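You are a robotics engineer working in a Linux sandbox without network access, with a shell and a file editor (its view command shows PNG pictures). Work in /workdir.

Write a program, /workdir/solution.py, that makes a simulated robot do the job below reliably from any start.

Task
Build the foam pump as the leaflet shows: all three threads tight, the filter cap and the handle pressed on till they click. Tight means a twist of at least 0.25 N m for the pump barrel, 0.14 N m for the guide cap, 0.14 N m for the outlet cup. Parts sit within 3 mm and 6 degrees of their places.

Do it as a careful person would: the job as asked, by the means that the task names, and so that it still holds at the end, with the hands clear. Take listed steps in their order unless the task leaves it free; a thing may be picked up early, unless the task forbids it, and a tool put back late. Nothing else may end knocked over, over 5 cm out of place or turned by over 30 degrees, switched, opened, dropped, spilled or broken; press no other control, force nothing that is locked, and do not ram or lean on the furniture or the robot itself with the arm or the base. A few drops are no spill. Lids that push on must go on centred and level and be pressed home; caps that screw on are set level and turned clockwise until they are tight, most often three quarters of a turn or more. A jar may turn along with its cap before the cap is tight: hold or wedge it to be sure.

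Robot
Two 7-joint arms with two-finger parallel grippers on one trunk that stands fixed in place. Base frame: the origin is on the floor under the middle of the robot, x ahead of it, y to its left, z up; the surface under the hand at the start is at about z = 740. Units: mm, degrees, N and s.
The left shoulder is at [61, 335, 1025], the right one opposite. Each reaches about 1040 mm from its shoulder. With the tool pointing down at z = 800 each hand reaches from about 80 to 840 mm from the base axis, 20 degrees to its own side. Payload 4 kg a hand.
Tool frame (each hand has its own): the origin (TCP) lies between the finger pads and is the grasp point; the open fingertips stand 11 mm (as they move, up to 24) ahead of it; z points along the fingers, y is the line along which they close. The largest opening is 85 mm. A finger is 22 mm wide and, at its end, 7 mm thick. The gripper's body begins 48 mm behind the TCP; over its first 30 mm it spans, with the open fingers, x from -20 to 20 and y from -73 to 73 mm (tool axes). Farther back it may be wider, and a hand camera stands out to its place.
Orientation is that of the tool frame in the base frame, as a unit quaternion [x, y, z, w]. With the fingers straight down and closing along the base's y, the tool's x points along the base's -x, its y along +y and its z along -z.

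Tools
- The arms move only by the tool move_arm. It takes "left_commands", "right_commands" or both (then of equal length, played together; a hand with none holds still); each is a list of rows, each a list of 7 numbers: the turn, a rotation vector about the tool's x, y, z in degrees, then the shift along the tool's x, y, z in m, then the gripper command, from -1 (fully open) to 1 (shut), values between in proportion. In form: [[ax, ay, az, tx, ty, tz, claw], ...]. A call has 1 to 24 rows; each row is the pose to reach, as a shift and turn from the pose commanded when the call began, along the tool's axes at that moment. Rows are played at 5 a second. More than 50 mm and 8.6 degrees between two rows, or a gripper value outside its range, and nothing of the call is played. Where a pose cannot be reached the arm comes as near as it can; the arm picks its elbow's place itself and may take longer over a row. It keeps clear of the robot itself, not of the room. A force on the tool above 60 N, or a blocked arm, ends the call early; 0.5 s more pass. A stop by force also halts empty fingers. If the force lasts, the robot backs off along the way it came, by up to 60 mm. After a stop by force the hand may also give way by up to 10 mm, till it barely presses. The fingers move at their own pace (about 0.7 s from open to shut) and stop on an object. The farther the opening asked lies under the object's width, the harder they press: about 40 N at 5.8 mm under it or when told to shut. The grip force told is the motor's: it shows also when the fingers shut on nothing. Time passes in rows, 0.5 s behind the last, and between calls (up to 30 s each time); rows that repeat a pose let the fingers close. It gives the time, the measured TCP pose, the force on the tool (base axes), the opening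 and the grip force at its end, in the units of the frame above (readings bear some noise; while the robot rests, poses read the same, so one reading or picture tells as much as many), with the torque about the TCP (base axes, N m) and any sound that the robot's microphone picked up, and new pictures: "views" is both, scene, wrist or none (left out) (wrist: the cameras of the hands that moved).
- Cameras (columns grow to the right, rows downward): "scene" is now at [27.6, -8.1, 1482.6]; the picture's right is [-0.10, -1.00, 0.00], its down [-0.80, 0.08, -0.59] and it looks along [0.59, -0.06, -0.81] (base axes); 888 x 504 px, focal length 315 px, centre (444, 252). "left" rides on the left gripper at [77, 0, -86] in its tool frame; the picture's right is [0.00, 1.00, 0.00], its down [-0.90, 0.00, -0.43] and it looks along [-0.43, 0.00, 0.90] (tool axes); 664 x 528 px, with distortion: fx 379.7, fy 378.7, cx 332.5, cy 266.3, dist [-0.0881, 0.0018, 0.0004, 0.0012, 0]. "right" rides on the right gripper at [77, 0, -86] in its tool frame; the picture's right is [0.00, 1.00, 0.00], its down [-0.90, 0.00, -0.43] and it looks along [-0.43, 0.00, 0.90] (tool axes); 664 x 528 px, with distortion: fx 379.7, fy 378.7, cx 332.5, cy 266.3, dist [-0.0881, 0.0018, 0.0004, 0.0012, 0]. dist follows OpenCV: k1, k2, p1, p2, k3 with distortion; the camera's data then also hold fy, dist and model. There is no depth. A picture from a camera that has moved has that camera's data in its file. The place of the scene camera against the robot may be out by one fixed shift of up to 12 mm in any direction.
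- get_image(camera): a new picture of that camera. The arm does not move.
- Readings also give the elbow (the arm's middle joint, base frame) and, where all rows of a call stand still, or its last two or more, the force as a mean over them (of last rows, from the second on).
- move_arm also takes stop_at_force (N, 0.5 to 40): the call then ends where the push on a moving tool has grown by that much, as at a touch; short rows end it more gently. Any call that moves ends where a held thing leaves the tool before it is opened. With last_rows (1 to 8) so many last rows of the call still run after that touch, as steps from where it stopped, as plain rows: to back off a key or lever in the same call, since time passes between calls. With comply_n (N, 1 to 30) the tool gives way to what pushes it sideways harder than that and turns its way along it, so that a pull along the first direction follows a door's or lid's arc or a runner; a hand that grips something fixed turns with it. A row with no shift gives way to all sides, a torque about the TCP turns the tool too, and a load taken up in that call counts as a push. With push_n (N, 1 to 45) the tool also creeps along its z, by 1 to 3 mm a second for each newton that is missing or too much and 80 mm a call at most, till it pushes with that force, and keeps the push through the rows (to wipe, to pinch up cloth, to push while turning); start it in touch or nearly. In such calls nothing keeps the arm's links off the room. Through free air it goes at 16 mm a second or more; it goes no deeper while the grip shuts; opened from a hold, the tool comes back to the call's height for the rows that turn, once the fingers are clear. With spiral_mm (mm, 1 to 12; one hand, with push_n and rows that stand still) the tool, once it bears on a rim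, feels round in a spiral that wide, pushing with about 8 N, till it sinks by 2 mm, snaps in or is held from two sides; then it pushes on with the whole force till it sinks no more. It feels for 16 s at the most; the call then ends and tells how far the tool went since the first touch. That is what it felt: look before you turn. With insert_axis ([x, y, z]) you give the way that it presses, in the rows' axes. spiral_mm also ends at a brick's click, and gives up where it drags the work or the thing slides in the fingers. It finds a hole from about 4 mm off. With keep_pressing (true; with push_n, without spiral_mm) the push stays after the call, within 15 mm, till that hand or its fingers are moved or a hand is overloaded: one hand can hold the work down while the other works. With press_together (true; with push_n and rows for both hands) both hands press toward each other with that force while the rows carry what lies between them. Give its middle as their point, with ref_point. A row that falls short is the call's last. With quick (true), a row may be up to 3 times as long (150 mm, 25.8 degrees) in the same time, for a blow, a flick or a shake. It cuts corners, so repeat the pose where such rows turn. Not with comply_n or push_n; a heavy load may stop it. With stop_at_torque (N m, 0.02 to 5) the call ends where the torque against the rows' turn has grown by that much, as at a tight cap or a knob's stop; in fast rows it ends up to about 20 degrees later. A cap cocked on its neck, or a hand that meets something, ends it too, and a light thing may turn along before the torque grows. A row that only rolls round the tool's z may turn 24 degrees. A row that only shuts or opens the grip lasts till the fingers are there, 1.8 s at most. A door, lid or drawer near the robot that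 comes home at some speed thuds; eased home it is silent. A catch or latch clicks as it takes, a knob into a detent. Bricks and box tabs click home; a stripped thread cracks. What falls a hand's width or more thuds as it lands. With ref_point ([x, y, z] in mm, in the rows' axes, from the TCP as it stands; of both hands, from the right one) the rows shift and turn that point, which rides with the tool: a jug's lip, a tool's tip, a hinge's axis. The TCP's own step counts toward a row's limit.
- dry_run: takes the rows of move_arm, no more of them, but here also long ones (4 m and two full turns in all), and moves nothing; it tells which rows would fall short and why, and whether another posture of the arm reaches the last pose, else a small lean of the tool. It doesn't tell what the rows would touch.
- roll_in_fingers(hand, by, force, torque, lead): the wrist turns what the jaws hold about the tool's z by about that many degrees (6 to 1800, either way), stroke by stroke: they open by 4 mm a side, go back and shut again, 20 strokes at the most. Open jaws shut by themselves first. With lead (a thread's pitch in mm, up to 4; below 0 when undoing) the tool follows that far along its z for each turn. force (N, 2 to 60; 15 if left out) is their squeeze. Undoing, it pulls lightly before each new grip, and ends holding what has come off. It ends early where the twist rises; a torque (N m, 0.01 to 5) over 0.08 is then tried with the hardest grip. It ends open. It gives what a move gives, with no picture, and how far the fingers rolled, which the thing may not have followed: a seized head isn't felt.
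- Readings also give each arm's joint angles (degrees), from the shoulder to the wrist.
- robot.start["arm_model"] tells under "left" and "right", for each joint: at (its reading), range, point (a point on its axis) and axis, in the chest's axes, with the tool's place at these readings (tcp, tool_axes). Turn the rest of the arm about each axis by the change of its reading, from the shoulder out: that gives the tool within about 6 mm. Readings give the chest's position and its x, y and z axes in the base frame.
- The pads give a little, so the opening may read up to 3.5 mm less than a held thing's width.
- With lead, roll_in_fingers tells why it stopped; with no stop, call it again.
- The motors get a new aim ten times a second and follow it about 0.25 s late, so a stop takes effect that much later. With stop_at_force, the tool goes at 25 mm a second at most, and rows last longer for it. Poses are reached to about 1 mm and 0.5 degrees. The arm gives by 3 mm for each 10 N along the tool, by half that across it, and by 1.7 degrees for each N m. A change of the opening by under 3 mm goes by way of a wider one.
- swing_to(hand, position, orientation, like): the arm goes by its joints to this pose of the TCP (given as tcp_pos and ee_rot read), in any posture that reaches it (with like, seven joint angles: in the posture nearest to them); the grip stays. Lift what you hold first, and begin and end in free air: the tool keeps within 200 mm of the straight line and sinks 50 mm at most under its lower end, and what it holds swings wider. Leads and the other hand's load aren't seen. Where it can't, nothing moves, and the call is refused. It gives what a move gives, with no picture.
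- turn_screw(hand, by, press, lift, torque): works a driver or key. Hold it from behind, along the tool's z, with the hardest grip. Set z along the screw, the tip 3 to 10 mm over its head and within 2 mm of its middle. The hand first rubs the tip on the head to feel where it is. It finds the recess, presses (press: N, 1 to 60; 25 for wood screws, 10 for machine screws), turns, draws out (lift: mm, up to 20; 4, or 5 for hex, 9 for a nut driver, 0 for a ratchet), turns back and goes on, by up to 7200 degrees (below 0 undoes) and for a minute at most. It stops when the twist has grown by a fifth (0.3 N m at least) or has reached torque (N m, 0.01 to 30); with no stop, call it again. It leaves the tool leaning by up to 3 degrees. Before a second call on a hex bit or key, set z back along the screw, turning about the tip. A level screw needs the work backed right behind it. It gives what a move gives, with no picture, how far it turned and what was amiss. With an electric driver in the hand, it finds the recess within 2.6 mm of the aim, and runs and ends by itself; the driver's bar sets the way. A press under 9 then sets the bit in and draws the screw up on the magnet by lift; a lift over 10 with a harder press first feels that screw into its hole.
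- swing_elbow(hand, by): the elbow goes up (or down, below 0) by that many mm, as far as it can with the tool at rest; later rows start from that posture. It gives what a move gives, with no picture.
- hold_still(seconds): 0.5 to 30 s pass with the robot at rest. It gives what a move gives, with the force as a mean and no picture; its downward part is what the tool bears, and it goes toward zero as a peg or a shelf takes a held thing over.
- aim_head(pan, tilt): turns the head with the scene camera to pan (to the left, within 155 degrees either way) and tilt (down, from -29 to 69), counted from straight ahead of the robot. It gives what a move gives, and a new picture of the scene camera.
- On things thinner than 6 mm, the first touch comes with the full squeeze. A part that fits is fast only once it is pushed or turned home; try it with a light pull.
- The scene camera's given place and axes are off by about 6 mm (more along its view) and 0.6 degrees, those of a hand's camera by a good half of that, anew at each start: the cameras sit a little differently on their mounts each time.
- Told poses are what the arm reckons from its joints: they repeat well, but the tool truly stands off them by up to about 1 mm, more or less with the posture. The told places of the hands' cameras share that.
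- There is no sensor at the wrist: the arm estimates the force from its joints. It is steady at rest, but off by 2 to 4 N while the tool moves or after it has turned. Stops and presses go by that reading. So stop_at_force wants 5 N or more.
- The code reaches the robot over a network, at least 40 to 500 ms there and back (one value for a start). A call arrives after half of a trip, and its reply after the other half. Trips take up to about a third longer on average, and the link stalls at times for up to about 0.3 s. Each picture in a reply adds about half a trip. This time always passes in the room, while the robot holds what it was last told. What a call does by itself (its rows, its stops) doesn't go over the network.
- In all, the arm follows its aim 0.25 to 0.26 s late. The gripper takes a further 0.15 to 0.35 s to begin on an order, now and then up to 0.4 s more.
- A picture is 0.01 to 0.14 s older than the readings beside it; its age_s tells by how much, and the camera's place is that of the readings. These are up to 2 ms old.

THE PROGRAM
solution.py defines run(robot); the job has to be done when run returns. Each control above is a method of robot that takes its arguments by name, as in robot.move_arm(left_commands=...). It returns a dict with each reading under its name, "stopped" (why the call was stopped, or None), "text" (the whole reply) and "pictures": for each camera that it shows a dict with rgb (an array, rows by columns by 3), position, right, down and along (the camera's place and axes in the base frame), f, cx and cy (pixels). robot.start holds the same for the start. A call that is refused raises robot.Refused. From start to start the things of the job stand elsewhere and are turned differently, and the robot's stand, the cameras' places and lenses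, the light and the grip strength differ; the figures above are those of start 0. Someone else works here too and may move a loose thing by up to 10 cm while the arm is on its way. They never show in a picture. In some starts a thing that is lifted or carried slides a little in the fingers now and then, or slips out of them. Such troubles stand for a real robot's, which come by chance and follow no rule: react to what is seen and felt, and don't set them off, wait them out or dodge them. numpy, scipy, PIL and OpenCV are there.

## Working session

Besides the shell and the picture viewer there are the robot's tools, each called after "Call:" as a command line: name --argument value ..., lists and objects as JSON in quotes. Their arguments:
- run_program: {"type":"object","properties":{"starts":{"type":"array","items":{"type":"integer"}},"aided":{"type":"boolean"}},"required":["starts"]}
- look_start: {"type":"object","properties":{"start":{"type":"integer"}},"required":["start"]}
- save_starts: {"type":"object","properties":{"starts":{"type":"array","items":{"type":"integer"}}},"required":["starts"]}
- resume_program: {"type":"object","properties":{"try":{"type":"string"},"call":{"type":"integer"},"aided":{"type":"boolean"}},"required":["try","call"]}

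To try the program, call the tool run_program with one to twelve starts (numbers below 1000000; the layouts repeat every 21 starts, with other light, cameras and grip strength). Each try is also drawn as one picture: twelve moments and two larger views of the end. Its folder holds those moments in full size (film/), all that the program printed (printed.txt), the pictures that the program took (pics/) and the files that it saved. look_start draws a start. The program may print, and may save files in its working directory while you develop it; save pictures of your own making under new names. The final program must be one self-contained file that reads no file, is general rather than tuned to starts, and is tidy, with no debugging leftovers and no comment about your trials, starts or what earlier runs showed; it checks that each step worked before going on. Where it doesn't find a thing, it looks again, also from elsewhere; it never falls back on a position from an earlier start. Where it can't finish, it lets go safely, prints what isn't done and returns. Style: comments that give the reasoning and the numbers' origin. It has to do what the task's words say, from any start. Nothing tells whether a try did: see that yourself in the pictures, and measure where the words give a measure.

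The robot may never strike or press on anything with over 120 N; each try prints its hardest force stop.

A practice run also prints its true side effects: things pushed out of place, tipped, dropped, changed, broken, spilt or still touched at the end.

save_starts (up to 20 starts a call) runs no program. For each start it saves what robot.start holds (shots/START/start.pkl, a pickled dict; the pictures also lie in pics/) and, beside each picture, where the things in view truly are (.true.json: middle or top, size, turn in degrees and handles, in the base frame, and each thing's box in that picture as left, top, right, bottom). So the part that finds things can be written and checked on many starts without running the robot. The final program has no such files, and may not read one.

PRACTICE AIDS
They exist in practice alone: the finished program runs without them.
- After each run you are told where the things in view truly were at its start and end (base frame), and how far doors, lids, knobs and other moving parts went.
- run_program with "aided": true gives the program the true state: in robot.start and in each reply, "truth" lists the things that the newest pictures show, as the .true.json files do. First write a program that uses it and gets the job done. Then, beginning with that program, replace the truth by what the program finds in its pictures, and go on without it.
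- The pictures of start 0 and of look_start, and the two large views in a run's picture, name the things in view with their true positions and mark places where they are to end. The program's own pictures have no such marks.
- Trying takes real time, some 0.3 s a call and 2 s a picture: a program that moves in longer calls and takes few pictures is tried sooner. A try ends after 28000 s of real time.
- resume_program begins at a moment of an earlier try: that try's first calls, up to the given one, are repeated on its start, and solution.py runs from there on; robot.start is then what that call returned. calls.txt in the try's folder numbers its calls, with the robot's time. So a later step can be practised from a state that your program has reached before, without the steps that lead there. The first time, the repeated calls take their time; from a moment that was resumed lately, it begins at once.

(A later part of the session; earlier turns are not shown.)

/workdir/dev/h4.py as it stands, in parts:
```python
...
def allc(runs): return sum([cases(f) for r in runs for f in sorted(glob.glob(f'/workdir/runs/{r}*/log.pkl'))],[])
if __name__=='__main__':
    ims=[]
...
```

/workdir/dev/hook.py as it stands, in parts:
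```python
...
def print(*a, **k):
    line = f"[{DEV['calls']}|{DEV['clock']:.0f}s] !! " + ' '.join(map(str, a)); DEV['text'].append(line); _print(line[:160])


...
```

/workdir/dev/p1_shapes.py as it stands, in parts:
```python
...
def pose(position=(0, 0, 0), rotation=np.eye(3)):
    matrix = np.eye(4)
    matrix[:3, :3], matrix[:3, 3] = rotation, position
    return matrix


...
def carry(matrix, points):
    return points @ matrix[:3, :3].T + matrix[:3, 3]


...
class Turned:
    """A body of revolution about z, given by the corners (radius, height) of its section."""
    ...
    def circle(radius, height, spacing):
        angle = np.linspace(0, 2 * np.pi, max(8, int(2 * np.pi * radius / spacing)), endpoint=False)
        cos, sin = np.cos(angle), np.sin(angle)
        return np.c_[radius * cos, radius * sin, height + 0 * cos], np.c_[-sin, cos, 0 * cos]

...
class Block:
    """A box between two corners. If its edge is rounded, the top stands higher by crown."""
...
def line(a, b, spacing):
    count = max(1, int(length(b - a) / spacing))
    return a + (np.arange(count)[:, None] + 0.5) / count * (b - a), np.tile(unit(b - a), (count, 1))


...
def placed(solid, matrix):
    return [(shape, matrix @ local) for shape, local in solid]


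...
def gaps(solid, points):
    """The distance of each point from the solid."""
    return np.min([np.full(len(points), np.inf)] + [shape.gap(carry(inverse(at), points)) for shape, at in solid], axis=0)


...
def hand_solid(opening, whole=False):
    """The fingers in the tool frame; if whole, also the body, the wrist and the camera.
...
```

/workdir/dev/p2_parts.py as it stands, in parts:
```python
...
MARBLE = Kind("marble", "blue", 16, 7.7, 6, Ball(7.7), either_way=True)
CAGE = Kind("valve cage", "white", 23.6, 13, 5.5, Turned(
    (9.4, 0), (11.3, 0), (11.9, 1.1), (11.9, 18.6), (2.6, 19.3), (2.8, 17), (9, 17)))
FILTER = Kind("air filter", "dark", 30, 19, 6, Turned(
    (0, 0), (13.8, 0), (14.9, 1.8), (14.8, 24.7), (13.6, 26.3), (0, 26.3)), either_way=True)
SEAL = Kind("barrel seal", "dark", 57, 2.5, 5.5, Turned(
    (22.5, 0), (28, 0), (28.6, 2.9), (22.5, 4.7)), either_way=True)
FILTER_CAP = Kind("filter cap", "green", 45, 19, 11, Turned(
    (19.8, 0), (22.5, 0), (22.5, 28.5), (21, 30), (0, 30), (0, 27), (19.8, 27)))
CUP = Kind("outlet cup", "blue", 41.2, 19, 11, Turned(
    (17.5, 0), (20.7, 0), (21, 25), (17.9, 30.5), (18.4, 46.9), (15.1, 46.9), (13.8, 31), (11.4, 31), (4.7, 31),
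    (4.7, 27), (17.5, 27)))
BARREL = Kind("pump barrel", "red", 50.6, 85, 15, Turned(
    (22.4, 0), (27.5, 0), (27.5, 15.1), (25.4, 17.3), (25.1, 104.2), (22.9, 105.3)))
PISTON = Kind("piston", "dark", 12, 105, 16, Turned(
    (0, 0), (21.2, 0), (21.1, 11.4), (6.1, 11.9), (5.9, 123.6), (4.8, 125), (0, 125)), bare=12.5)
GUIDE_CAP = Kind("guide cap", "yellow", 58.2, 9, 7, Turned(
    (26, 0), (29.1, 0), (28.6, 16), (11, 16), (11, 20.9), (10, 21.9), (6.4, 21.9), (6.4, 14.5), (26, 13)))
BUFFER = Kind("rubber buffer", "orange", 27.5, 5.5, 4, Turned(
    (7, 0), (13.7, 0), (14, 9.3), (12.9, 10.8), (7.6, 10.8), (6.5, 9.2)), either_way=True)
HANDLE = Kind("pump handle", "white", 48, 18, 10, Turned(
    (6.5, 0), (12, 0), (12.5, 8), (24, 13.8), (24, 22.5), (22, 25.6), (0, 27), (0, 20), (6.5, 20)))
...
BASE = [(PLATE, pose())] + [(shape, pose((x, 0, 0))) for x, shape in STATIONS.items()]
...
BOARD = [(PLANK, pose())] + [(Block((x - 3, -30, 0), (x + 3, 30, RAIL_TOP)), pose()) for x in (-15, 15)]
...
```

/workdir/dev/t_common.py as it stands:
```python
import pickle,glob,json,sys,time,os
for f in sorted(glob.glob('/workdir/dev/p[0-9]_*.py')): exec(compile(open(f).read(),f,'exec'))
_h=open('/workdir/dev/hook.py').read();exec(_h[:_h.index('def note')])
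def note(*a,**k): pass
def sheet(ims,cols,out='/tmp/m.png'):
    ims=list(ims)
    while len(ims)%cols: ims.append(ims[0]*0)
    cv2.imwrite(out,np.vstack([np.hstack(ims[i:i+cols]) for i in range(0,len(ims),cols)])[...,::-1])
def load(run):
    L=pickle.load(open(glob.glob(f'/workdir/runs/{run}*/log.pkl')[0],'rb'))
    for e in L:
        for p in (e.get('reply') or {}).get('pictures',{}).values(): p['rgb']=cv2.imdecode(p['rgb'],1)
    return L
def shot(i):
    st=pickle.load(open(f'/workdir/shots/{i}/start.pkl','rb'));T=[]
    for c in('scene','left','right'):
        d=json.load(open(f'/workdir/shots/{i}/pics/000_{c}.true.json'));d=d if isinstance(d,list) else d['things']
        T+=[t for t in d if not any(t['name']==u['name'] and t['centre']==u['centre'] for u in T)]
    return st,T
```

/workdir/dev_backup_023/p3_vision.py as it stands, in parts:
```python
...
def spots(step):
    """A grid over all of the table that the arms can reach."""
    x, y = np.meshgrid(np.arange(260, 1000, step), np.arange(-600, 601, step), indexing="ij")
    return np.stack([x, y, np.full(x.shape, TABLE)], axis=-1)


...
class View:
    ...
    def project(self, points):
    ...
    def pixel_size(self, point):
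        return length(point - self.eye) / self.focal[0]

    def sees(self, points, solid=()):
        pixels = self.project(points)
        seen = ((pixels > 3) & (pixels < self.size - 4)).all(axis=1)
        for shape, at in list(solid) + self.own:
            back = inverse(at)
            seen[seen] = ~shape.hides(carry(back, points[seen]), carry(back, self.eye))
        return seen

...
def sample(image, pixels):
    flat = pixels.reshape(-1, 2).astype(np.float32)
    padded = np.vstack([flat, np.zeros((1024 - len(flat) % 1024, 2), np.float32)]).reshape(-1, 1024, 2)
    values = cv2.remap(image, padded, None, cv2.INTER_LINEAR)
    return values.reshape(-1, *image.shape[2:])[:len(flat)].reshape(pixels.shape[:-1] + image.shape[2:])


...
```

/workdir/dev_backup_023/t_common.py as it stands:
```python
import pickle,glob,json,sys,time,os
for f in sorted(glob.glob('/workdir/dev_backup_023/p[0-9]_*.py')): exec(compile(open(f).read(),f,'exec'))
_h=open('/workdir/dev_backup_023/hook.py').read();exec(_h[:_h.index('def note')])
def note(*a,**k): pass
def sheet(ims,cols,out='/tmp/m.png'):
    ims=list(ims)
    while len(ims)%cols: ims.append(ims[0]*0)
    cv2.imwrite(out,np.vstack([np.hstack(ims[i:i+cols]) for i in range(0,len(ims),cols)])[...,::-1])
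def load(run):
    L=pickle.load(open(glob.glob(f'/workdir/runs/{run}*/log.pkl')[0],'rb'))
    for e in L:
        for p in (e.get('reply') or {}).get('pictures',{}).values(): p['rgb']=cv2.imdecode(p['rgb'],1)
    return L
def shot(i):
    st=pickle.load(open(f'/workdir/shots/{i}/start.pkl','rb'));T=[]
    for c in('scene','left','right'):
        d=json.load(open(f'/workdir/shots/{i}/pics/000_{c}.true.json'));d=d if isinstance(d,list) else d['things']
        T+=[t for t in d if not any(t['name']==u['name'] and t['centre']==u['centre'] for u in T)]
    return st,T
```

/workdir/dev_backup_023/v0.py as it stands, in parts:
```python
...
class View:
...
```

View /workdir/runs/025_start93/film.png

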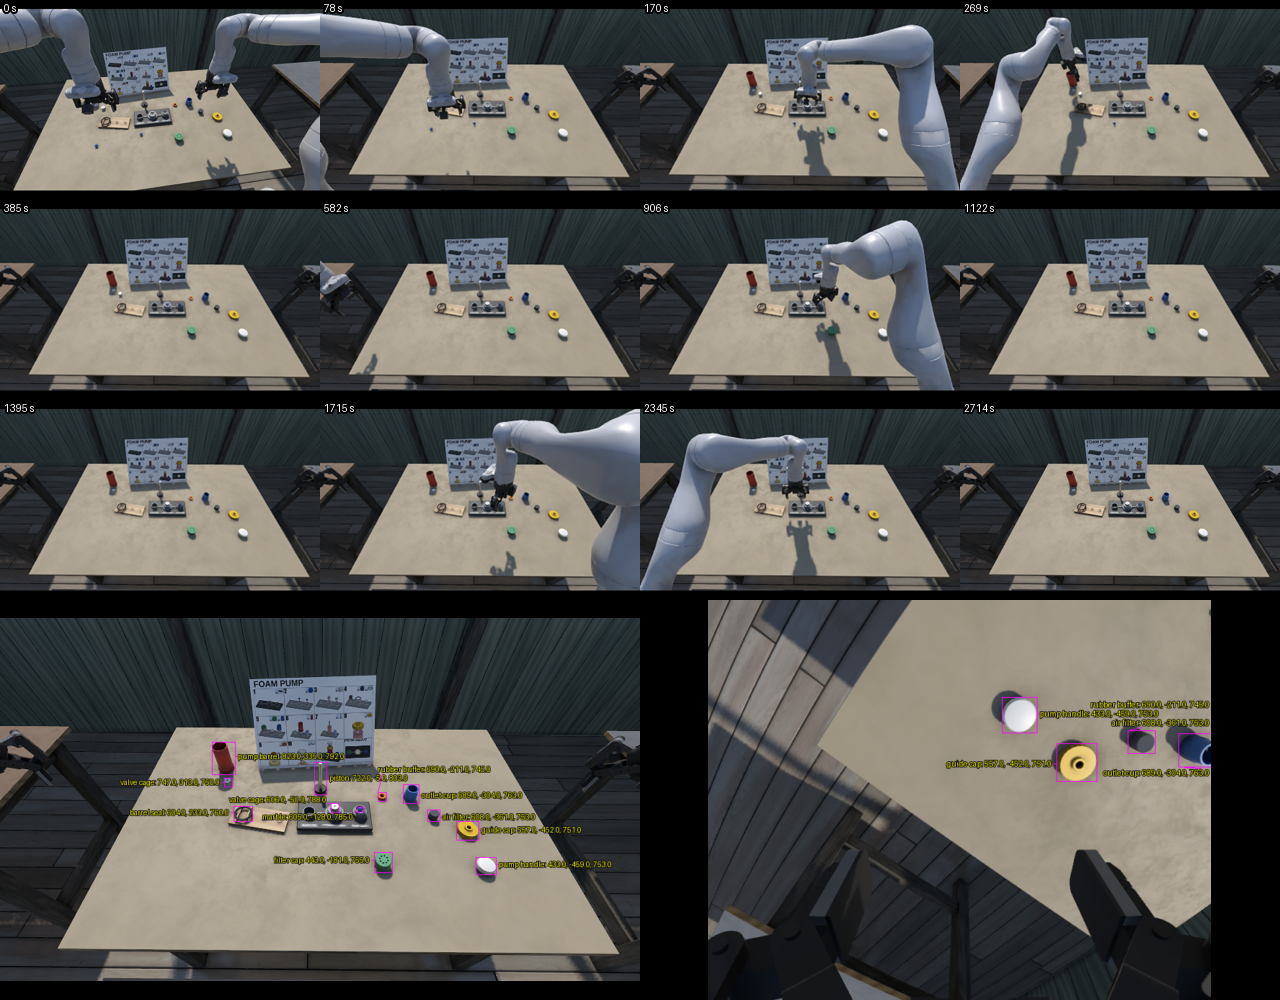

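View /tmp/m.png

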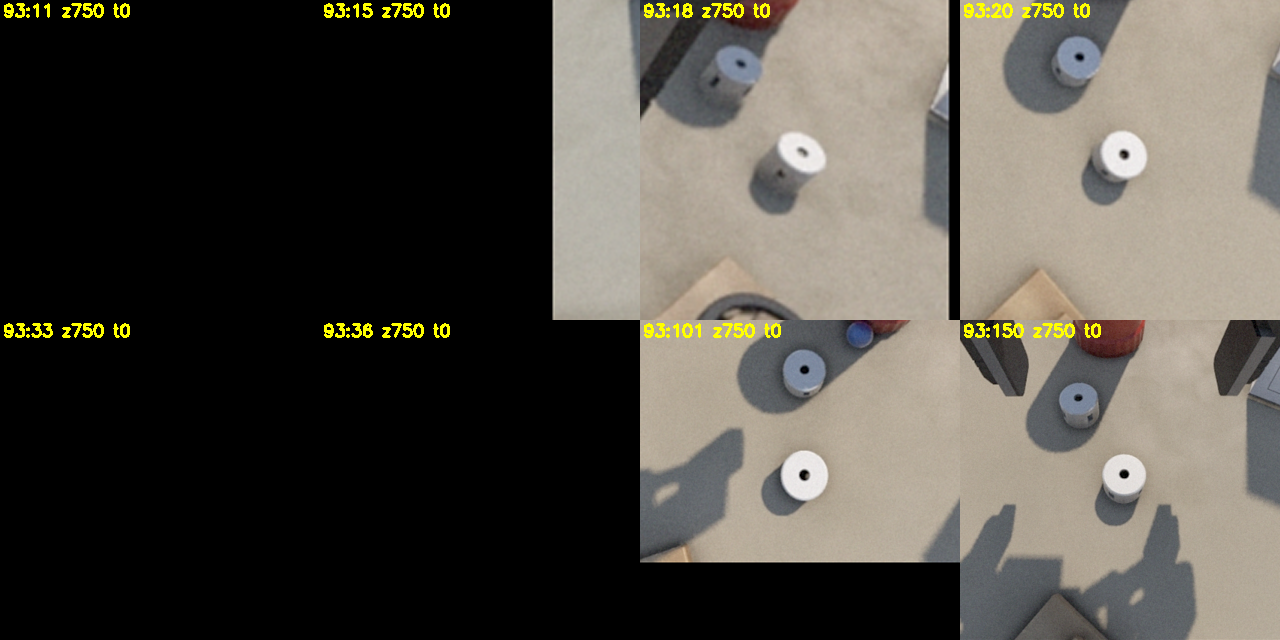

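```bash
cd /workdir/dev; cat col.py; cat hook.py; ls ../runs | wc -l; ls ../runs/*/log.pkl | wc -l; du -sh ../runs; ls ../shots | tr '\n' ' '
```

```text
# collect views with their states from dev logs
from t_common import *
def collect(runs,tags):
    out=[]
    for f in sorted(sum([glob.glob(f'/workdir/runs/{r}*/log.pkl') for r in runs],[])):
        L=pickle.load(open(f,'rb'));pic=None;truth=[];seen={}
        for e in L:
            r=e.get('reply')
            if r:
                for t in r.get('truth',[]): seen.setdefault(t['name'],{})
                if r.get('truth'):
                    names={t['name'] for t in r['truth']};truth=list(r['truth'])+[t for t in truth if t['name'] not in names]
                for h in('left','right'):
                    if h in r['pictures']: pic=(h,r['pictures'][h],r)
            elif e['note'] in tags and e['state']:
                out.append(dict(run=f.split('/')[3],call=e['call'],tag=e['note'],raw=e['raw'],text=e['values'],state=e['state'],hand=pic[0],pic=pic[1],truth=truth,at=e['at']))
    return out
def view_of(s):
    a=s['state']['arms'][s['hand']=='right'];p=dict(s['pic']);p['rgb']=cv2.imdecode(p['rgb'],1)
    return View(p,a['at']@a['camera'],placed(hand_solid(a['width']),a['at'])),a
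class R0:
    start={'chest position':np.array([0,0,1025.])}
def job_of(s):
    j=Job.__new__(Job);j.parts=leaflet_steps();j.arms=[Arm.__new__(Arm),Arm.__new__(Arm)]
    for a,n in zip(j.arms,('left','right')): a.name=n;a.side=1 if n=='left' else -1
    restore(j,copy.deepcopy(s['state']));return j


# ======================= development hook (not part of the final program) =======================
import pickle, time, base64, zlib
np.set_printoptions(suppress=True, precision=1, linewidth=220)
DEV = dict(calls=0, log=[], tiles=[], clock=0, truth=[], text=[])


def overlay(view, solid, others=(), size=200, label='', pad=14):
    P, D = view.outline(solid, others, spacing=3)
    uv = view.project(P if len(P) else np.array([at[:3, 3] for _, at in solid]))
    c = (uv.min(0) + uv.max(0)) / 2; h = max((uv.max(0) - uv.min(0)).max() / 2 + pad, 45); s = size / (2 * h)
    M = np.array([[s, 0, size / 2 - s * c[0]], [0, s, size / 2 - s * c[1]]])
    im = cv2.warpAffine((255 * (view.rgb / 255) ** .75).astype(np.uint8), M, (size, size), flags=cv2.INTER_CUBIC)
    for p in (uv - c) * s + size / 2: cv2.circle(im, (int(p[0] * 8), int(p[1] * 8)), 4, (255, 0, 255), -1, cv2.LINE_AA, 3)
    im = np.ascontiguousarray(im[::-1, ::-1]); cv2.putText(im, label, (3, 14), 0, .45, (255, 255, 0)); return im


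def snapshot(job):
    return copy.deepcopy(dict(table=job.table, base=job.base, board=job.board, head=job.head,
                parts=[{k: getattr(p, k) for k in ('at', 'last', 'fell', 'seated', 'fitted', 'mistaken')} for p in job.parts],
                leaflet=[(s.low, s.high, at) for s, at in job.leaflet], parked=[a.name for a in job.parked],
                arms=[dict(camera=a.camera, aim=a.aim, opening=a.opening, hold=a.hold, shoulder=a.shoulder, snapped=a.snapped, at=a.at, width=a.width,
                           held=job.parts.index(a.held) if a.held else None) for a in job.arms]))


def restore(job, st):
    job.table, job.base, job.board = st['table'], st['base'], st['board']
    job.head, job.doubts = st.get('head'), []
    job.leaflet = [(Block(a, b), at) for a, b, at in st['leaflet']]
    for p, d in zip(job.parts, st['parts']): p.__dict__.update(d)
    for a, d in zip(job.arms, st['arms']):
        a.__dict__.update(d); a.held = None if d['held'] is None else job.parts[d['held']]
    job.parked = {a for a in job.arms if a.name in st['parked']}


def fmt(v):
    if isinstance(v, np.ndarray) and v.shape == (4, 4):
        return f'{v[:3, 3]}' + (f'/{slant(v):.0f}@{heading(v[:3, 2]):.0f}' if slant(v) > .5 else f'y{heading(v[:3, 0]):.0f}')
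    return f'{v:.2f}' if isinstance(v, float) else str(np.asarray(v)) if isinstance(v, list) else str(v)


def note(tag, *values, fit=None, view=None, solid=None, others=(), job=None, part=None, arm=None, at=None, quiet=False):
    text = ' '.join(fmt(v) for v in values) + (f' fit={fit:.2f}' if fit is not None else '')
    if arm is not None and arm.held: part, at = arm.held, arm.at @ arm.hold if at is None else at
    elif part is not None:
        at = at if at is not None else next((v for v in values if isinstance(v, np.ndarray) and v.shape == (4, 4)), solid[0][1] if solid else part.at)
    if part is not None and at is not None:
        mid = carry(at, UP * part.kind.shape.height / 2)
        c = [t for t in DEV['truth'] if t['name'] == part.kind.name]
        if c:
            t = min(c, key=lambda t: length(t['centre'] - mid)); text += f" ERR {mid - t['centre']} z{t['foot_top_z'][0]:.0f} t{t['tilt']} y{t['yaw']:.0f}"
    if not quiet: DEV['text'].append(f"[{DEV['calls']}|{DEV['clock']:.0f}s] {tag} {text}")
    if view is not None and solid:
        DEV['tiles'].append(overlay(view, solid, others, label=f"{DEV['calls']} {tag} {fit:.2f}"))
    DEV['log'].append(dict(note=tag, call=DEV['calls'], state=snapshot(DEV['job']) if 'job' in DEV else None, values=text, raw=values, at=at))


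_print = print
def print(*a, **k):
    line = f"[{DEV['calls']}|{DEV['clock']:.0f}s] !! " + ' '.join(map(str, a)); DEV['text'].append(line); _print(line[:160])


class Proxy:
    def __init__(self, robot):
        self._r, self.start, self.Refused = robot, robot.start, robot.Refused
        self.keep('start', {}, robot.start)

    def keep(self, name, kw, reply):
        r = dict(reply)
        r['pictures'] = {k: {**p, 'rgb': cv2.imencode('.png', p['rgb'])[1]} for k, p in (reply.get('pictures') or {}).items()}
        DEV['log'].append(dict(name=name, kw=kw, reply=r, call=DEV['calls']))
        DEV['clock'] = reply.get('clock', DEV['clock'])
        if reply.get('heard'): DEV['text'].append(f"[{DEV['calls']}] heard {reply['heard']}")
        if reply.get('truth'):
            names = {t['name'] for t in reply['truth']}
            DEV['truth'] = list(reply['truth']) + [t for t in DEV['truth'] if t['name'] not in names]

    def __getattr__(self, name):
        def call(**kw):
            DEV['calls'] += 1
            reply = getattr(self._r, name)(**kw)
            self.keep(name, kw, reply)
            return reply
        return call


_run, _init = run, Job.__init__
def init(self, robot):
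    _init(self, robot); DEV['job'] = self
    if RESUME:
        restore(self, DEV['st']); self.survey = lambda: None
        for a in self.arms: a.read(robot.start)
    if 'experiment' in globals(): self.build = lambda: experiment(self, robot)
Job.__init__ = init


def run(robot):
    import traceback
    robot = Proxy(robot)
    try:
        if RESUME:
            st = DEV['st'] = pickle.loads(zlib.decompress(base64.b64decode(RESUME)))
            DEV['calls'] = st['call']
            fake = dict(rgb=None, position=[0, 0, 0], right=[1, 0, 0], down=[0, 1, 0], along=[0, 0, 1])
            robot.start = {'chest position': [0, 0, 1025], **robot.start, 'pictures': dict(left=fake, right=fake)}
        _run(robot)
    except Exception:
        DEV['text'].append(traceback.format_exc()); _print(traceback.format_exc()[-700:])
    finally:
        pickle.dump(DEV['log'], open('log.pkl', 'wb'))
        open('notes.txt', 'w').write('\n'.join(DEV['text']) + '\n')
        tiles = DEV['tiles']
        for k in range(0, len(tiles), 40):
            t = tiles[k:k + 40]; t += [t[0] * 0] * (-len(t) % 8)
            cv2.imwrite(f'tiles{k // 40}.png', np.vstack([np.hstack(t[i:i + 8]) for i in range(0, len(t), 8)])[..., ::-1])
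        _print('cpu', round(time.process_time()))
94
68
6.2G	../runs
0 1 10 11 12 13 14 15 16 17 18 19 2 20 21 22 23 24 25 26 27 28 29 3 30 31 32 33 34 35 36 37 38 39 4 40 5 6 7 8 9 
```

```bash
cd /workdir/dev; cat > k1.py <<'E'
# dataset: wrist views with calibrated cameras and true poses of upright loose parts
from t_common import *
KINDS={k.name:k for k in (MARBLE,CAGE,FILTER,SEAL,FILTER_CAP,CUP,BARREL,PISTON,GUIDE_CAP,BUFFER,HANDLE)}
out=[]
for f in sorted(sum([glob.glob(f'/workdir/runs/{r}*/log.pkl') for r in ('021','022','023','024','025')],[])):
    L=pickle.load(open(f,'rb'));run=f.split('/')[3]
    sts=[e for e in L if e.get('note')=='step']
    if not sts: continue
    st=sts[0]['state'];n=0;meas={e['call'] for e in L if e.get('note')=='measure'}
    for e in L:
        r=e.get('reply')
        if not r or not r.get('truth'): continue
        if not (e['call']<=sts[0]['call'] or e['call'] in meas): continue
        for i,h in enumerate(('left','right')):
            if h in r['pictures']:
                at=pose(r[h+'_tcp_pos'],Rotation.from_quat(r[h+'_ee_rot']).as_matrix())
                out.append(dict(run=run,call=e['call'],pic=r['pictures'][h],cam=at@st['arms'][i]['camera'],at=at,width=r[h+'_grip_width'],truth=r['truth'],survey=e['call']<=sts[0]['call'],state=st));n+=1
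    print(run,n,end='; ',flush=True)
pickle.dump(out,open('/tmp/views.pkl','wb'))
E
time python3 k1.py; ls -la /tmp/views.pkl; python3 - <<'E'
import pickle
V=pickle.load(open('/tmp/views.pkl','rb'));print(len(V));print(V[0]['truth'][:3])
E
```

```text
021_start42 21; 021_start58 16; 021_start59 21; 021_start60 20; 021_start61 20; 021_start62 21; 021_start63 20; 021_start64 20; 021_start65 25; 021_start66 21; 021_start67 20; 021_start68 23; 022_start58 24; 022_start69 22; 022_start70 22; 022_start71 20; 022_start72 21; 022_start73 22; 022_start74 22; 022_start75 20; 022_start76 20; 022_start77 21; 022_start78 20; 022_start79 27; 023_start80 18; 023_start81 30; 023_start82 17; 023_start83 16; 023_start84 19; 023_start85 13; 023_start86 20; 023_start87 33; 023_start88 20; 023_start89 24; 023_start90 29; 023_start91 37; 024_start81 28; 024_start82 14; 024_start83 26; 024_start84 26; 024_start85 23; 024_start87 29; 024_start88 26; 024_start89 30; 024_start90 23; 024_start91 25; 025_start92 29; 025_start93 27; 025_start94 31; 025_start95 28; 025_start96 27; 025_start97 17; 025_start98 27; 025_start99 27; -rw-r--r-- 1 agent agent 558277324 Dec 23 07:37 /tmp/views.pkl
1248
[{'name': 'marble', 'centre': [767.0, 69.0, 748.0], 'size': [16.0, 16.0, 16.0], 'yaw': 15.0, 'tilt': 0, 'foot_top_z': [740.0, 756.0]}, {'name': 'valve cage', 'centre': [381.0, 59.0, 750.0], 'size': [24.0, 24.0, 19.0], 'yaw': -19.0, 'tilt': 0, 'foot_top_z': [740.0, 759.0]}, {'name': 'marble', 'centre': [622.0, 176.0, 748.0], 'size': [16.0, 16.0, 16.0], 'yaw': 131.0, 'tilt': 0, 'foot_top_z': [740.0, 756.0]}]
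real	0m5.268s
user	0m3.219s
sys	0m2.076s
```

```bash
cd /workdir/dev; cat > k2.py <<'E'
from t_common import *
KINDS={k.name:k for k in (MARBLE,CAGE,FILTER,SEAL,FILTER_CAP,CUP,BARREL,PISTON,GUIDE_CAP,BUFFER,HANDLE)}
V=pickle.load(open('/tmp/views.pkl','rb'))
def mk(v):
    p=dict(v['pic']);p['rgb']=cv2.imdecode(p['rgb'],1)
    return View(p,v['cam'],placed(hand_solid(v['width']),v['at']))
def things(v):
    st=v['state'];P=[(KINDS[t['name']],pose((*t['centre'][:2],t['foot_top_z'][0])),t) for t in v['truth'] if t['name'] in KINDS and t['tilt']==0 and t['foot_top_z'][0]<(760 if 'seal' in t['name'] else 742)]
    fix=placed(BASE,st['base'])+[(Block(a,b),at) for a,b,at in st['leaflet']]+(placed(BOARD,st['board']) if st['board'] is not None else [])
    return P,fix
def chan(view):
    table=spots(10).reshape(-1,3);wood=sample(view.rgb,view.project(table[view.sees(table)]))
    wood=wood[wood.sum(axis=1).argsort()][len(wood)//2:len(wood)*4//5]
    r,g,b=np.moveaxis(np.log((view.rgb+8)/(np.median(wood,axis=0)+8)),2,0)
    return np.dstack([(r+g+b)/3,r-b,g-(r+b)/2])
if __name__=='__main__':
    runs=sorted({v['run'] for v in V});seen=set();ims=[]
    for run in runs[::-1]:
        s=run.split('start')[1]
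        if s in seen: continue
        seen.add(s)
        if len(ims)>=24: break
        im=np.full((260,320,3),255,np.uint8)
        def px(c): return np.c_[(c[:,0]+1.6)*130,(0.4-c[:,1])*170].astype(int)
        for x in(-1,0): cv2.line(im,tuple(px(np.array([[x,-2]]))[0]),tuple(px(np.array([[x,2]]))[0]),(200,200,200))
        for y in(-.5,0): cv2.line(im,tuple(px(np.array([[-3,y]]))[0]),tuple(px(np.array([[3,y]]))[0]),(200,200,200))
        W,C=[],[]
        for v in [v for v in V if v['run']==run][2:20]:
            view=mk(v);P,fix=things(v);ch=chan(view);sol=[(k.shape,at) for k,at,_ in P]+fix
            t=spots(7).reshape(-1,3);t=t[(t[:,0]>380)&(t[:,0]<850)&(abs(t[:,1])<450)];t=t[view.sees(t,sol)];t=t[gaps(sol,t)>6]
            if len(t): W.append(sample(ch,view.project(t)))
            for k,at,_ in P:
                if k.colour=='white':
                    c=carry(at,Turned.circle(8,k.shape.height,4)[0]);c=c[view.sees(c,[x for x in sol if x[1] is not at])]
                    if len(c): C.append(sample(ch,view.project(c)))
        for arr,col in((W,(150,100,40)),(C,(0,0,255))):
            q=px(np.vstack(arr));q=q[(q>=0).all(1)&(q<(320,260)).all(1)];im[q[:,1],q[:,0]]=col
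        cv2.putText(im,s,(3,16),0,.55,(0,0,0),1);ims.append(im)
    sheet(ims,6)
E
time python3 k2.py
```

```text
real	0m12.552s
user	0m12.234s
sys	0m0.480s
```

View /tmp/m.png

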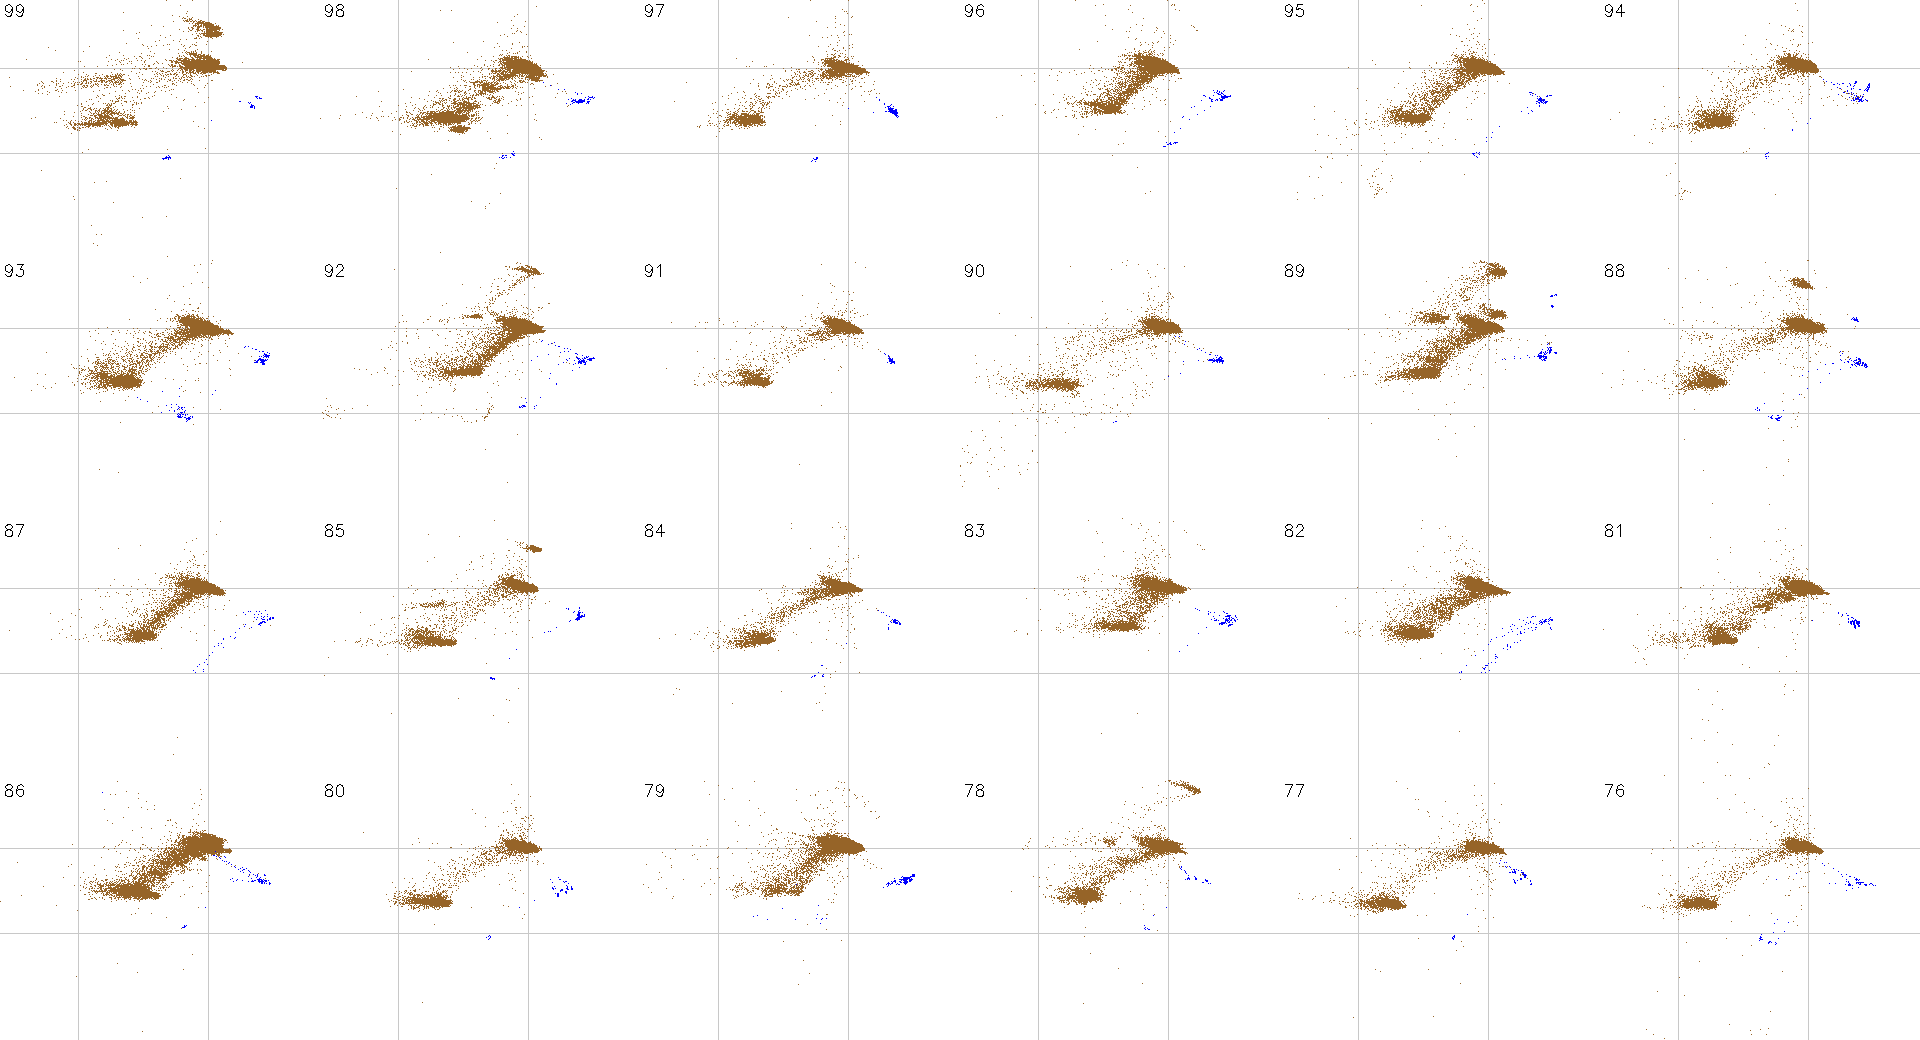

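```bash
cd /workdir/dev; cat > k3.py <<'E'
from k2 import *
for run in ('025_start99','025_start92','024_start89','024_start85','022_start78'):
    print(run)
    for v in [v for v in V if v['run']==run][:24]:
        view=mk(v);P,fix=things(v);sol=[(k.shape,at) for k,at,_ in P]+fix
        table=spots(10).reshape(-1,3);t=table[view.sees(table)];wood=sample(view.rgb,view.project(t));w=np.median(wood[wood.sum(axis=1).argsort()][len(wood)//2:len(wood)*4//5],axis=0)
        t=t[view.sees(t,sol)];wood=sample(view.rgb,view.project(t));w2=np.median(wood[wood.sum(axis=1).argsort()][len(wood)//2:len(wood)*4//5],axis=0)
        h='L' if abs(v['cam']-v['at']@v['state']['arms'][0]['camera']).max()<1e-6 else 'R'
        print(f"  {v['call']}{h}",w.round(),'' if abs(w-w2).max()<8 else f'!! {w2.round()}',end=';')
    print()
E
python3 k3.py
```

```text
025_start99
  0L [214. 198. 168.] ;  0R [212. 199. 171.] ;  4L [198. 183. 156.] ;  6L [201. 185. 157.] ;  9R [216. 203. 176.] ;  11R [215. 201. 175.] ;  15R [220. 207. 178.] ;  18L [197. 180. 151.] ;  47L [165. 163. 155.] !! [194. 177. 148.];  65L [174. 173. 169.] !! [202. 185. 154.];  79L [168. 166. 157.] !! [190. 174. 145.];  93L [196. 180. 152.] ;  123L [199. 184. 160.] !! [209. 193. 162.];  138L [178. 164. 137.] ;  156L [180. 164. 139.] !! [191. 175. 146.];  171R [215. 202. 172.] ;  196R [190. 194. 196.] !! [212. 198. 168.];  224L [198. 182. 153.] ;  238L [211. 194. 164.] ;  263R [206. 192. 164.] ;  290R [227. 212. 183.] ;  322L [213. 196. 166.] ;  351L [198. 183. 154.] ;  369R [225. 210. 179.] ;
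025_start92
  0L [177. 164. 146.] ;  0R [144. 139. 124.] ;  4L [174. 162. 144.] ;  6L [162. 150. 133.] ;  9R [146. 141. 126.] ;  11R [164. 158. 142.] ;  15L [158. 147. 130.] ;  17L [164. 152. 136.] ;  19L [178. 165. 147.] ;  33L [154. 142. 124.] ;  63L [161. 149. 132.] ;  80L [168. 155. 136.] ;  97L [159. 147. 129.] ;  115L [180. 166. 147.] ;  129L [164. 152. 133.] ;  150L [170. 158. 140.] ;  178L [135. 143. 155.] !! [165. 154. 135.];  202R [143. 138. 124.] ;  226L [157. 146. 128.] ;  249R [152. 146. 130.] ;  277L [173. 160. 141.] ;  295L [171. 158. 139.] ;  326L [171. 158. 140.] ;  342L [154. 144. 134.] ;
024_start89
  0L [142. 141. 131.] ;  0R [164. 158. 146.] ;  4L [147. 145. 136.] ;  6L [137. 135. 127.] ;  9R [164. 158. 146.] ;  11R [171. 165. 153.] ;  15L [161. 160. 149.] ;  17L [145. 143. 134.] ;  19L [150. 149. 138.] ;  21L [136. 134. 124.] ;  23L [152. 150. 138.] ;  37L [123. 140. 156.] !! [150. 148. 135.];  51L [112. 127. 146.] !! [140. 137. 125.];  65L [136. 134. 124.] ;  92L [137. 138. 136.] !! [152. 150. 139.];  107R [184. 177. 162.] ;  126L [146. 143. 132.] ;  151R [163. 157. 144.] ;  167R [171. 165. 151.] ;  196R [173. 166. 153.] ;  226L [150. 148. 136.] ;  243L [149. 147. 137.] ;  268L [154. 152. 141.] ;  283L [159. 157. 144.] ;
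024_start85
  0L [160. 149. 134.] ;  0R [160. 156. 141.] ;  4L [171. 159. 143.] ;  6L [171. 159. 144.] ;  9R [159. 155. 140.] ;  11R [177. 172. 157.] ;  15R [167. 163. 148.] ;  18L [161. 149. 133.] ;  38L [159. 148. 132.] ;  56L [153. 141. 125.] ;  70L [179. 166. 149.] ;  86L [175. 162. 145.] ;  103R [158. 154. 139.] ;  120R [159. 154. 139.] ;  140L [171. 159. 142.] ;  165L [169. 157. 141.] ;  192R [128. 137. 142.] !! [153. 148. 133.];  218R [170. 165. 149.] ;  248L [173. 160. 144.] ;  278L [185. 172. 154.] ;  295R [157. 152. 137.] ;  328R [153. 149. 134.] ;  348R [156. 151. 135.] ;
022_start78
  0L [209. 195. 171.] ;  0R [211. 195. 171.] ;  4L [234. 219. 193.] ;  6L [221. 207. 183.] ;  9R [212. 196. 172.] ;  11R [209. 193. 169.] ;  15R [191. 174. 156.] !! [199. 183. 159.];  18L [207. 193. 169.] ;  31L [137. 145. 157.] !! [197. 181. 155.];  44L [204. 190. 166.] ;  58L [206. 193. 169.] ;  75R [187. 172. 150.] ;  90L [206. 193. 169.] ;  117R [198. 182. 158.] ;  141R [181. 165. 143.] ;  169L [207. 192. 168.] ;  200L [202. 189. 166.] ;  217R [205. 188. 163.] ;  248R [177. 163. 142.] ;  261R [191. 176. 154.] ;
```

```bash
cd /workdir/dev; cat > k4.py <<'E'
from k2 import *
S=[]
for v in V:
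    view=mk(v);P,fix=things(v);sol=[(k.shape,at) for k,at,_ in P]+fix
    table=spots(10).reshape(-1,3);t=table[view.sees(table)];wood=sample(view.rgb,view.project(t))
    bare=view.sees(t,sol)&(t[:,0]>340)&(abs(t[:,1])<580)
    coats=[]
    for k,at,_ in P:
        c=carry(at,k.coat);oth=[x for x in sol if x[1] is not at];c=c[view.sees(c,oth)]
        if len(c)>60: coats.append((k.name,sample(view.rgb,view.project(c)),view.pixel_size(at[:3,3]),at[:3,3]))
    S.append(dict(run=v['run'],call=v['call'],wood=wood,bare=bare,coats=coats,survey=v['survey']))
pickle.dump(S,open('/tmp/samples.pkl','wb'))
E
time python3 k4.py; cat > k5.py <<'E'
import pickle,numpy as np
np.set_printoptions(suppress=True,precision=2,linewidth=200)
S=pickle.load(open('/tmp/samples.pkl','rb'))
def ref(w,key,a,b): return np.median(w[key.argsort()][int(len(w)*a):int(len(w)*b)],axis=0)
for name,key,a,b in [('sum',lambda w:w.sum(1),.5,.8),('r',lambda w:w[:,0],.5,.8),('r-.6b',lambda w:w[:,0]-.6*w[:,2],.5,.8),('r-.6b',lambda w:w[:,0]-.6*w[:,2],.6,.9),('r-.6b',lambda w:w[:,0]-.6*w[:,2],.7,.9),('g-.6b',lambda w:w[:,1]-.6*w[:,2],.6,.9),('g-.7b',lambda w:w[:,1]-.7*w[:,2],.7,.9),('g-.7b',lambda w:w[:,1]-.7*w[:,2],.75,.95),('g-.7b',lambda w:w[:,1]-.7*w[:,2],.8,.95)]:
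    E=[]
    for s in S:
        w=s['wood'][s['bare']]
        if len(w)<30: continue
        t=ref(w,w.sum(1),.6,.9);e=np.log((ref(s['wood'],key(s['wood']),a,b)+8)/(t+8));E.append((e.mean(),e[0]-e[2]))
    E=np.array(E);print(name,a,b,'light',np.percentile(E[:,0],[0,1,5,50,95,99,100]),'warm',np.percentile(E[:,1],[0,1,5,50,95,99,100]))
E
python3 k5.py
```

```text
sum 0.5 0.8 light [-0.21 -0.08 -0.05 -0.02 -0.01 -0.    0.03] warm [-0.38 -0.25 -0.01  0.    0.01  0.02  0.1 ]
r 0.5 0.8 light [-0.21 -0.08 -0.05 -0.02 -0.01 -0.    0.07] warm [-0.38 -0.24 -0.01  0.    0.01  0.01  0.07]
r-.6b 0.5 0.8 light [-0.22 -0.11 -0.05 -0.02 -0.01  0.    0.03] warm [-0.36 -0.12 -0.    0.    0.01  0.01  0.02]
r-.6b 0.6 0.9 light [-0.19 -0.04 -0.02 -0.    0.    0.01  0.04] warm [-0.31 -0.01 -0.    0.    0.01  0.01  0.02]
r-.6b 0.7 0.9 light [-0.16 -0.02 -0.01  0.    0.02  0.03  0.05] warm [-0.13 -0.01 -0.    0.    0.01  0.01  0.23]
g-.6b 0.6 0.9 light [-0.18 -0.04 -0.02 -0.    0.    0.01  0.03] warm [-0.33 -0.01 -0.    0.    0.01  0.01  0.02]
g-.7b 0.7 0.9 light [-0.13 -0.02 -0.01  0.    0.01  0.02  0.05] warm [-0.29 -0.01 -0.    0.    0.01  0.01  0.01]
g-.7b 0.75 0.95 light [-0.08 -0.01 -0.    0.01  0.03  0.04  0.05] warm [-0.11 -0.01 -0.01  0.    0.01  0.02  0.07]
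g-.7b 0.8 0.95 light [-0.11 -0.01  0.    0.01  0.04  0.05  0.07] warm [-0.02 -0.01 -0.01  0.    0.01  0.03  0.23]
real	0m34.117s
user	0m33.667s
sys	0m0.611s
```

```bash
cd /workdir/dev; cat > k6.py <<'E'
import pickle,numpy as np,cv2,collections
S=pickle.load(open('/tmp/samples.pkl','rb'))
D=collections.defaultdict(list)
def ch(x,r):
    l=np.log((x+8)/(r+8));return np.c_[l.mean(1),l[:,0]-l[:,2],l[:,1]-(l[:,0]+l[:,2])/2]
for s in S:
    w=s['wood'];r=np.median(w[(w[:,1]-.7*w[:,2]).argsort()][len(w)*3//4:len(w)*19//20],axis=0);s['ref']=r
    D['wood'].append(ch(w[s['bare']][::8],r))
    for n,c,px,_ in s['coats']: D[n].append(ch(c,r))
if __name__=='__main__':
    ims=[]
    for n,c in D.items():
        c=np.vstack(c);col=[]
        for j,rng in((1,(-1.6,1.6)),(2,(-.6,.6))):
            H=np.histogram2d(-c[:,j],c[:,0],bins=(200,260),range=[(-rng[1],-rng[0]),(-2,.6)])[0]
            im=np.repeat((255*(1-np.log1p(H)/np.log1p(H.max()))).astype(np.uint8)[...,None],3,2)
            for x in(-1,0): im[::3,int((x+2)*100)]=(0,0,255)
            for y in((-1,-.5,0,.5,1) if j==1 else (-.2,0,.2)): im[int((rng[1]-y)/(2*rng[1])*200),::3]=(0,0,255) if y else (255,0,0)
            im[-1]=0;im[:,-1]=0;cv2.putText(im,n+(' warm' if j==1 else ' leafy'),(3,14),0,.45,(0,120,0));col.append(im)
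        ims.append(np.vstack(col))
    cv2.imwrite('/tmp/m.png',np.vstack([np.hstack(ims[:6]),np.hstack(ims[6:12])]))
E
python3 k6.py
```

```text
(no output)
```

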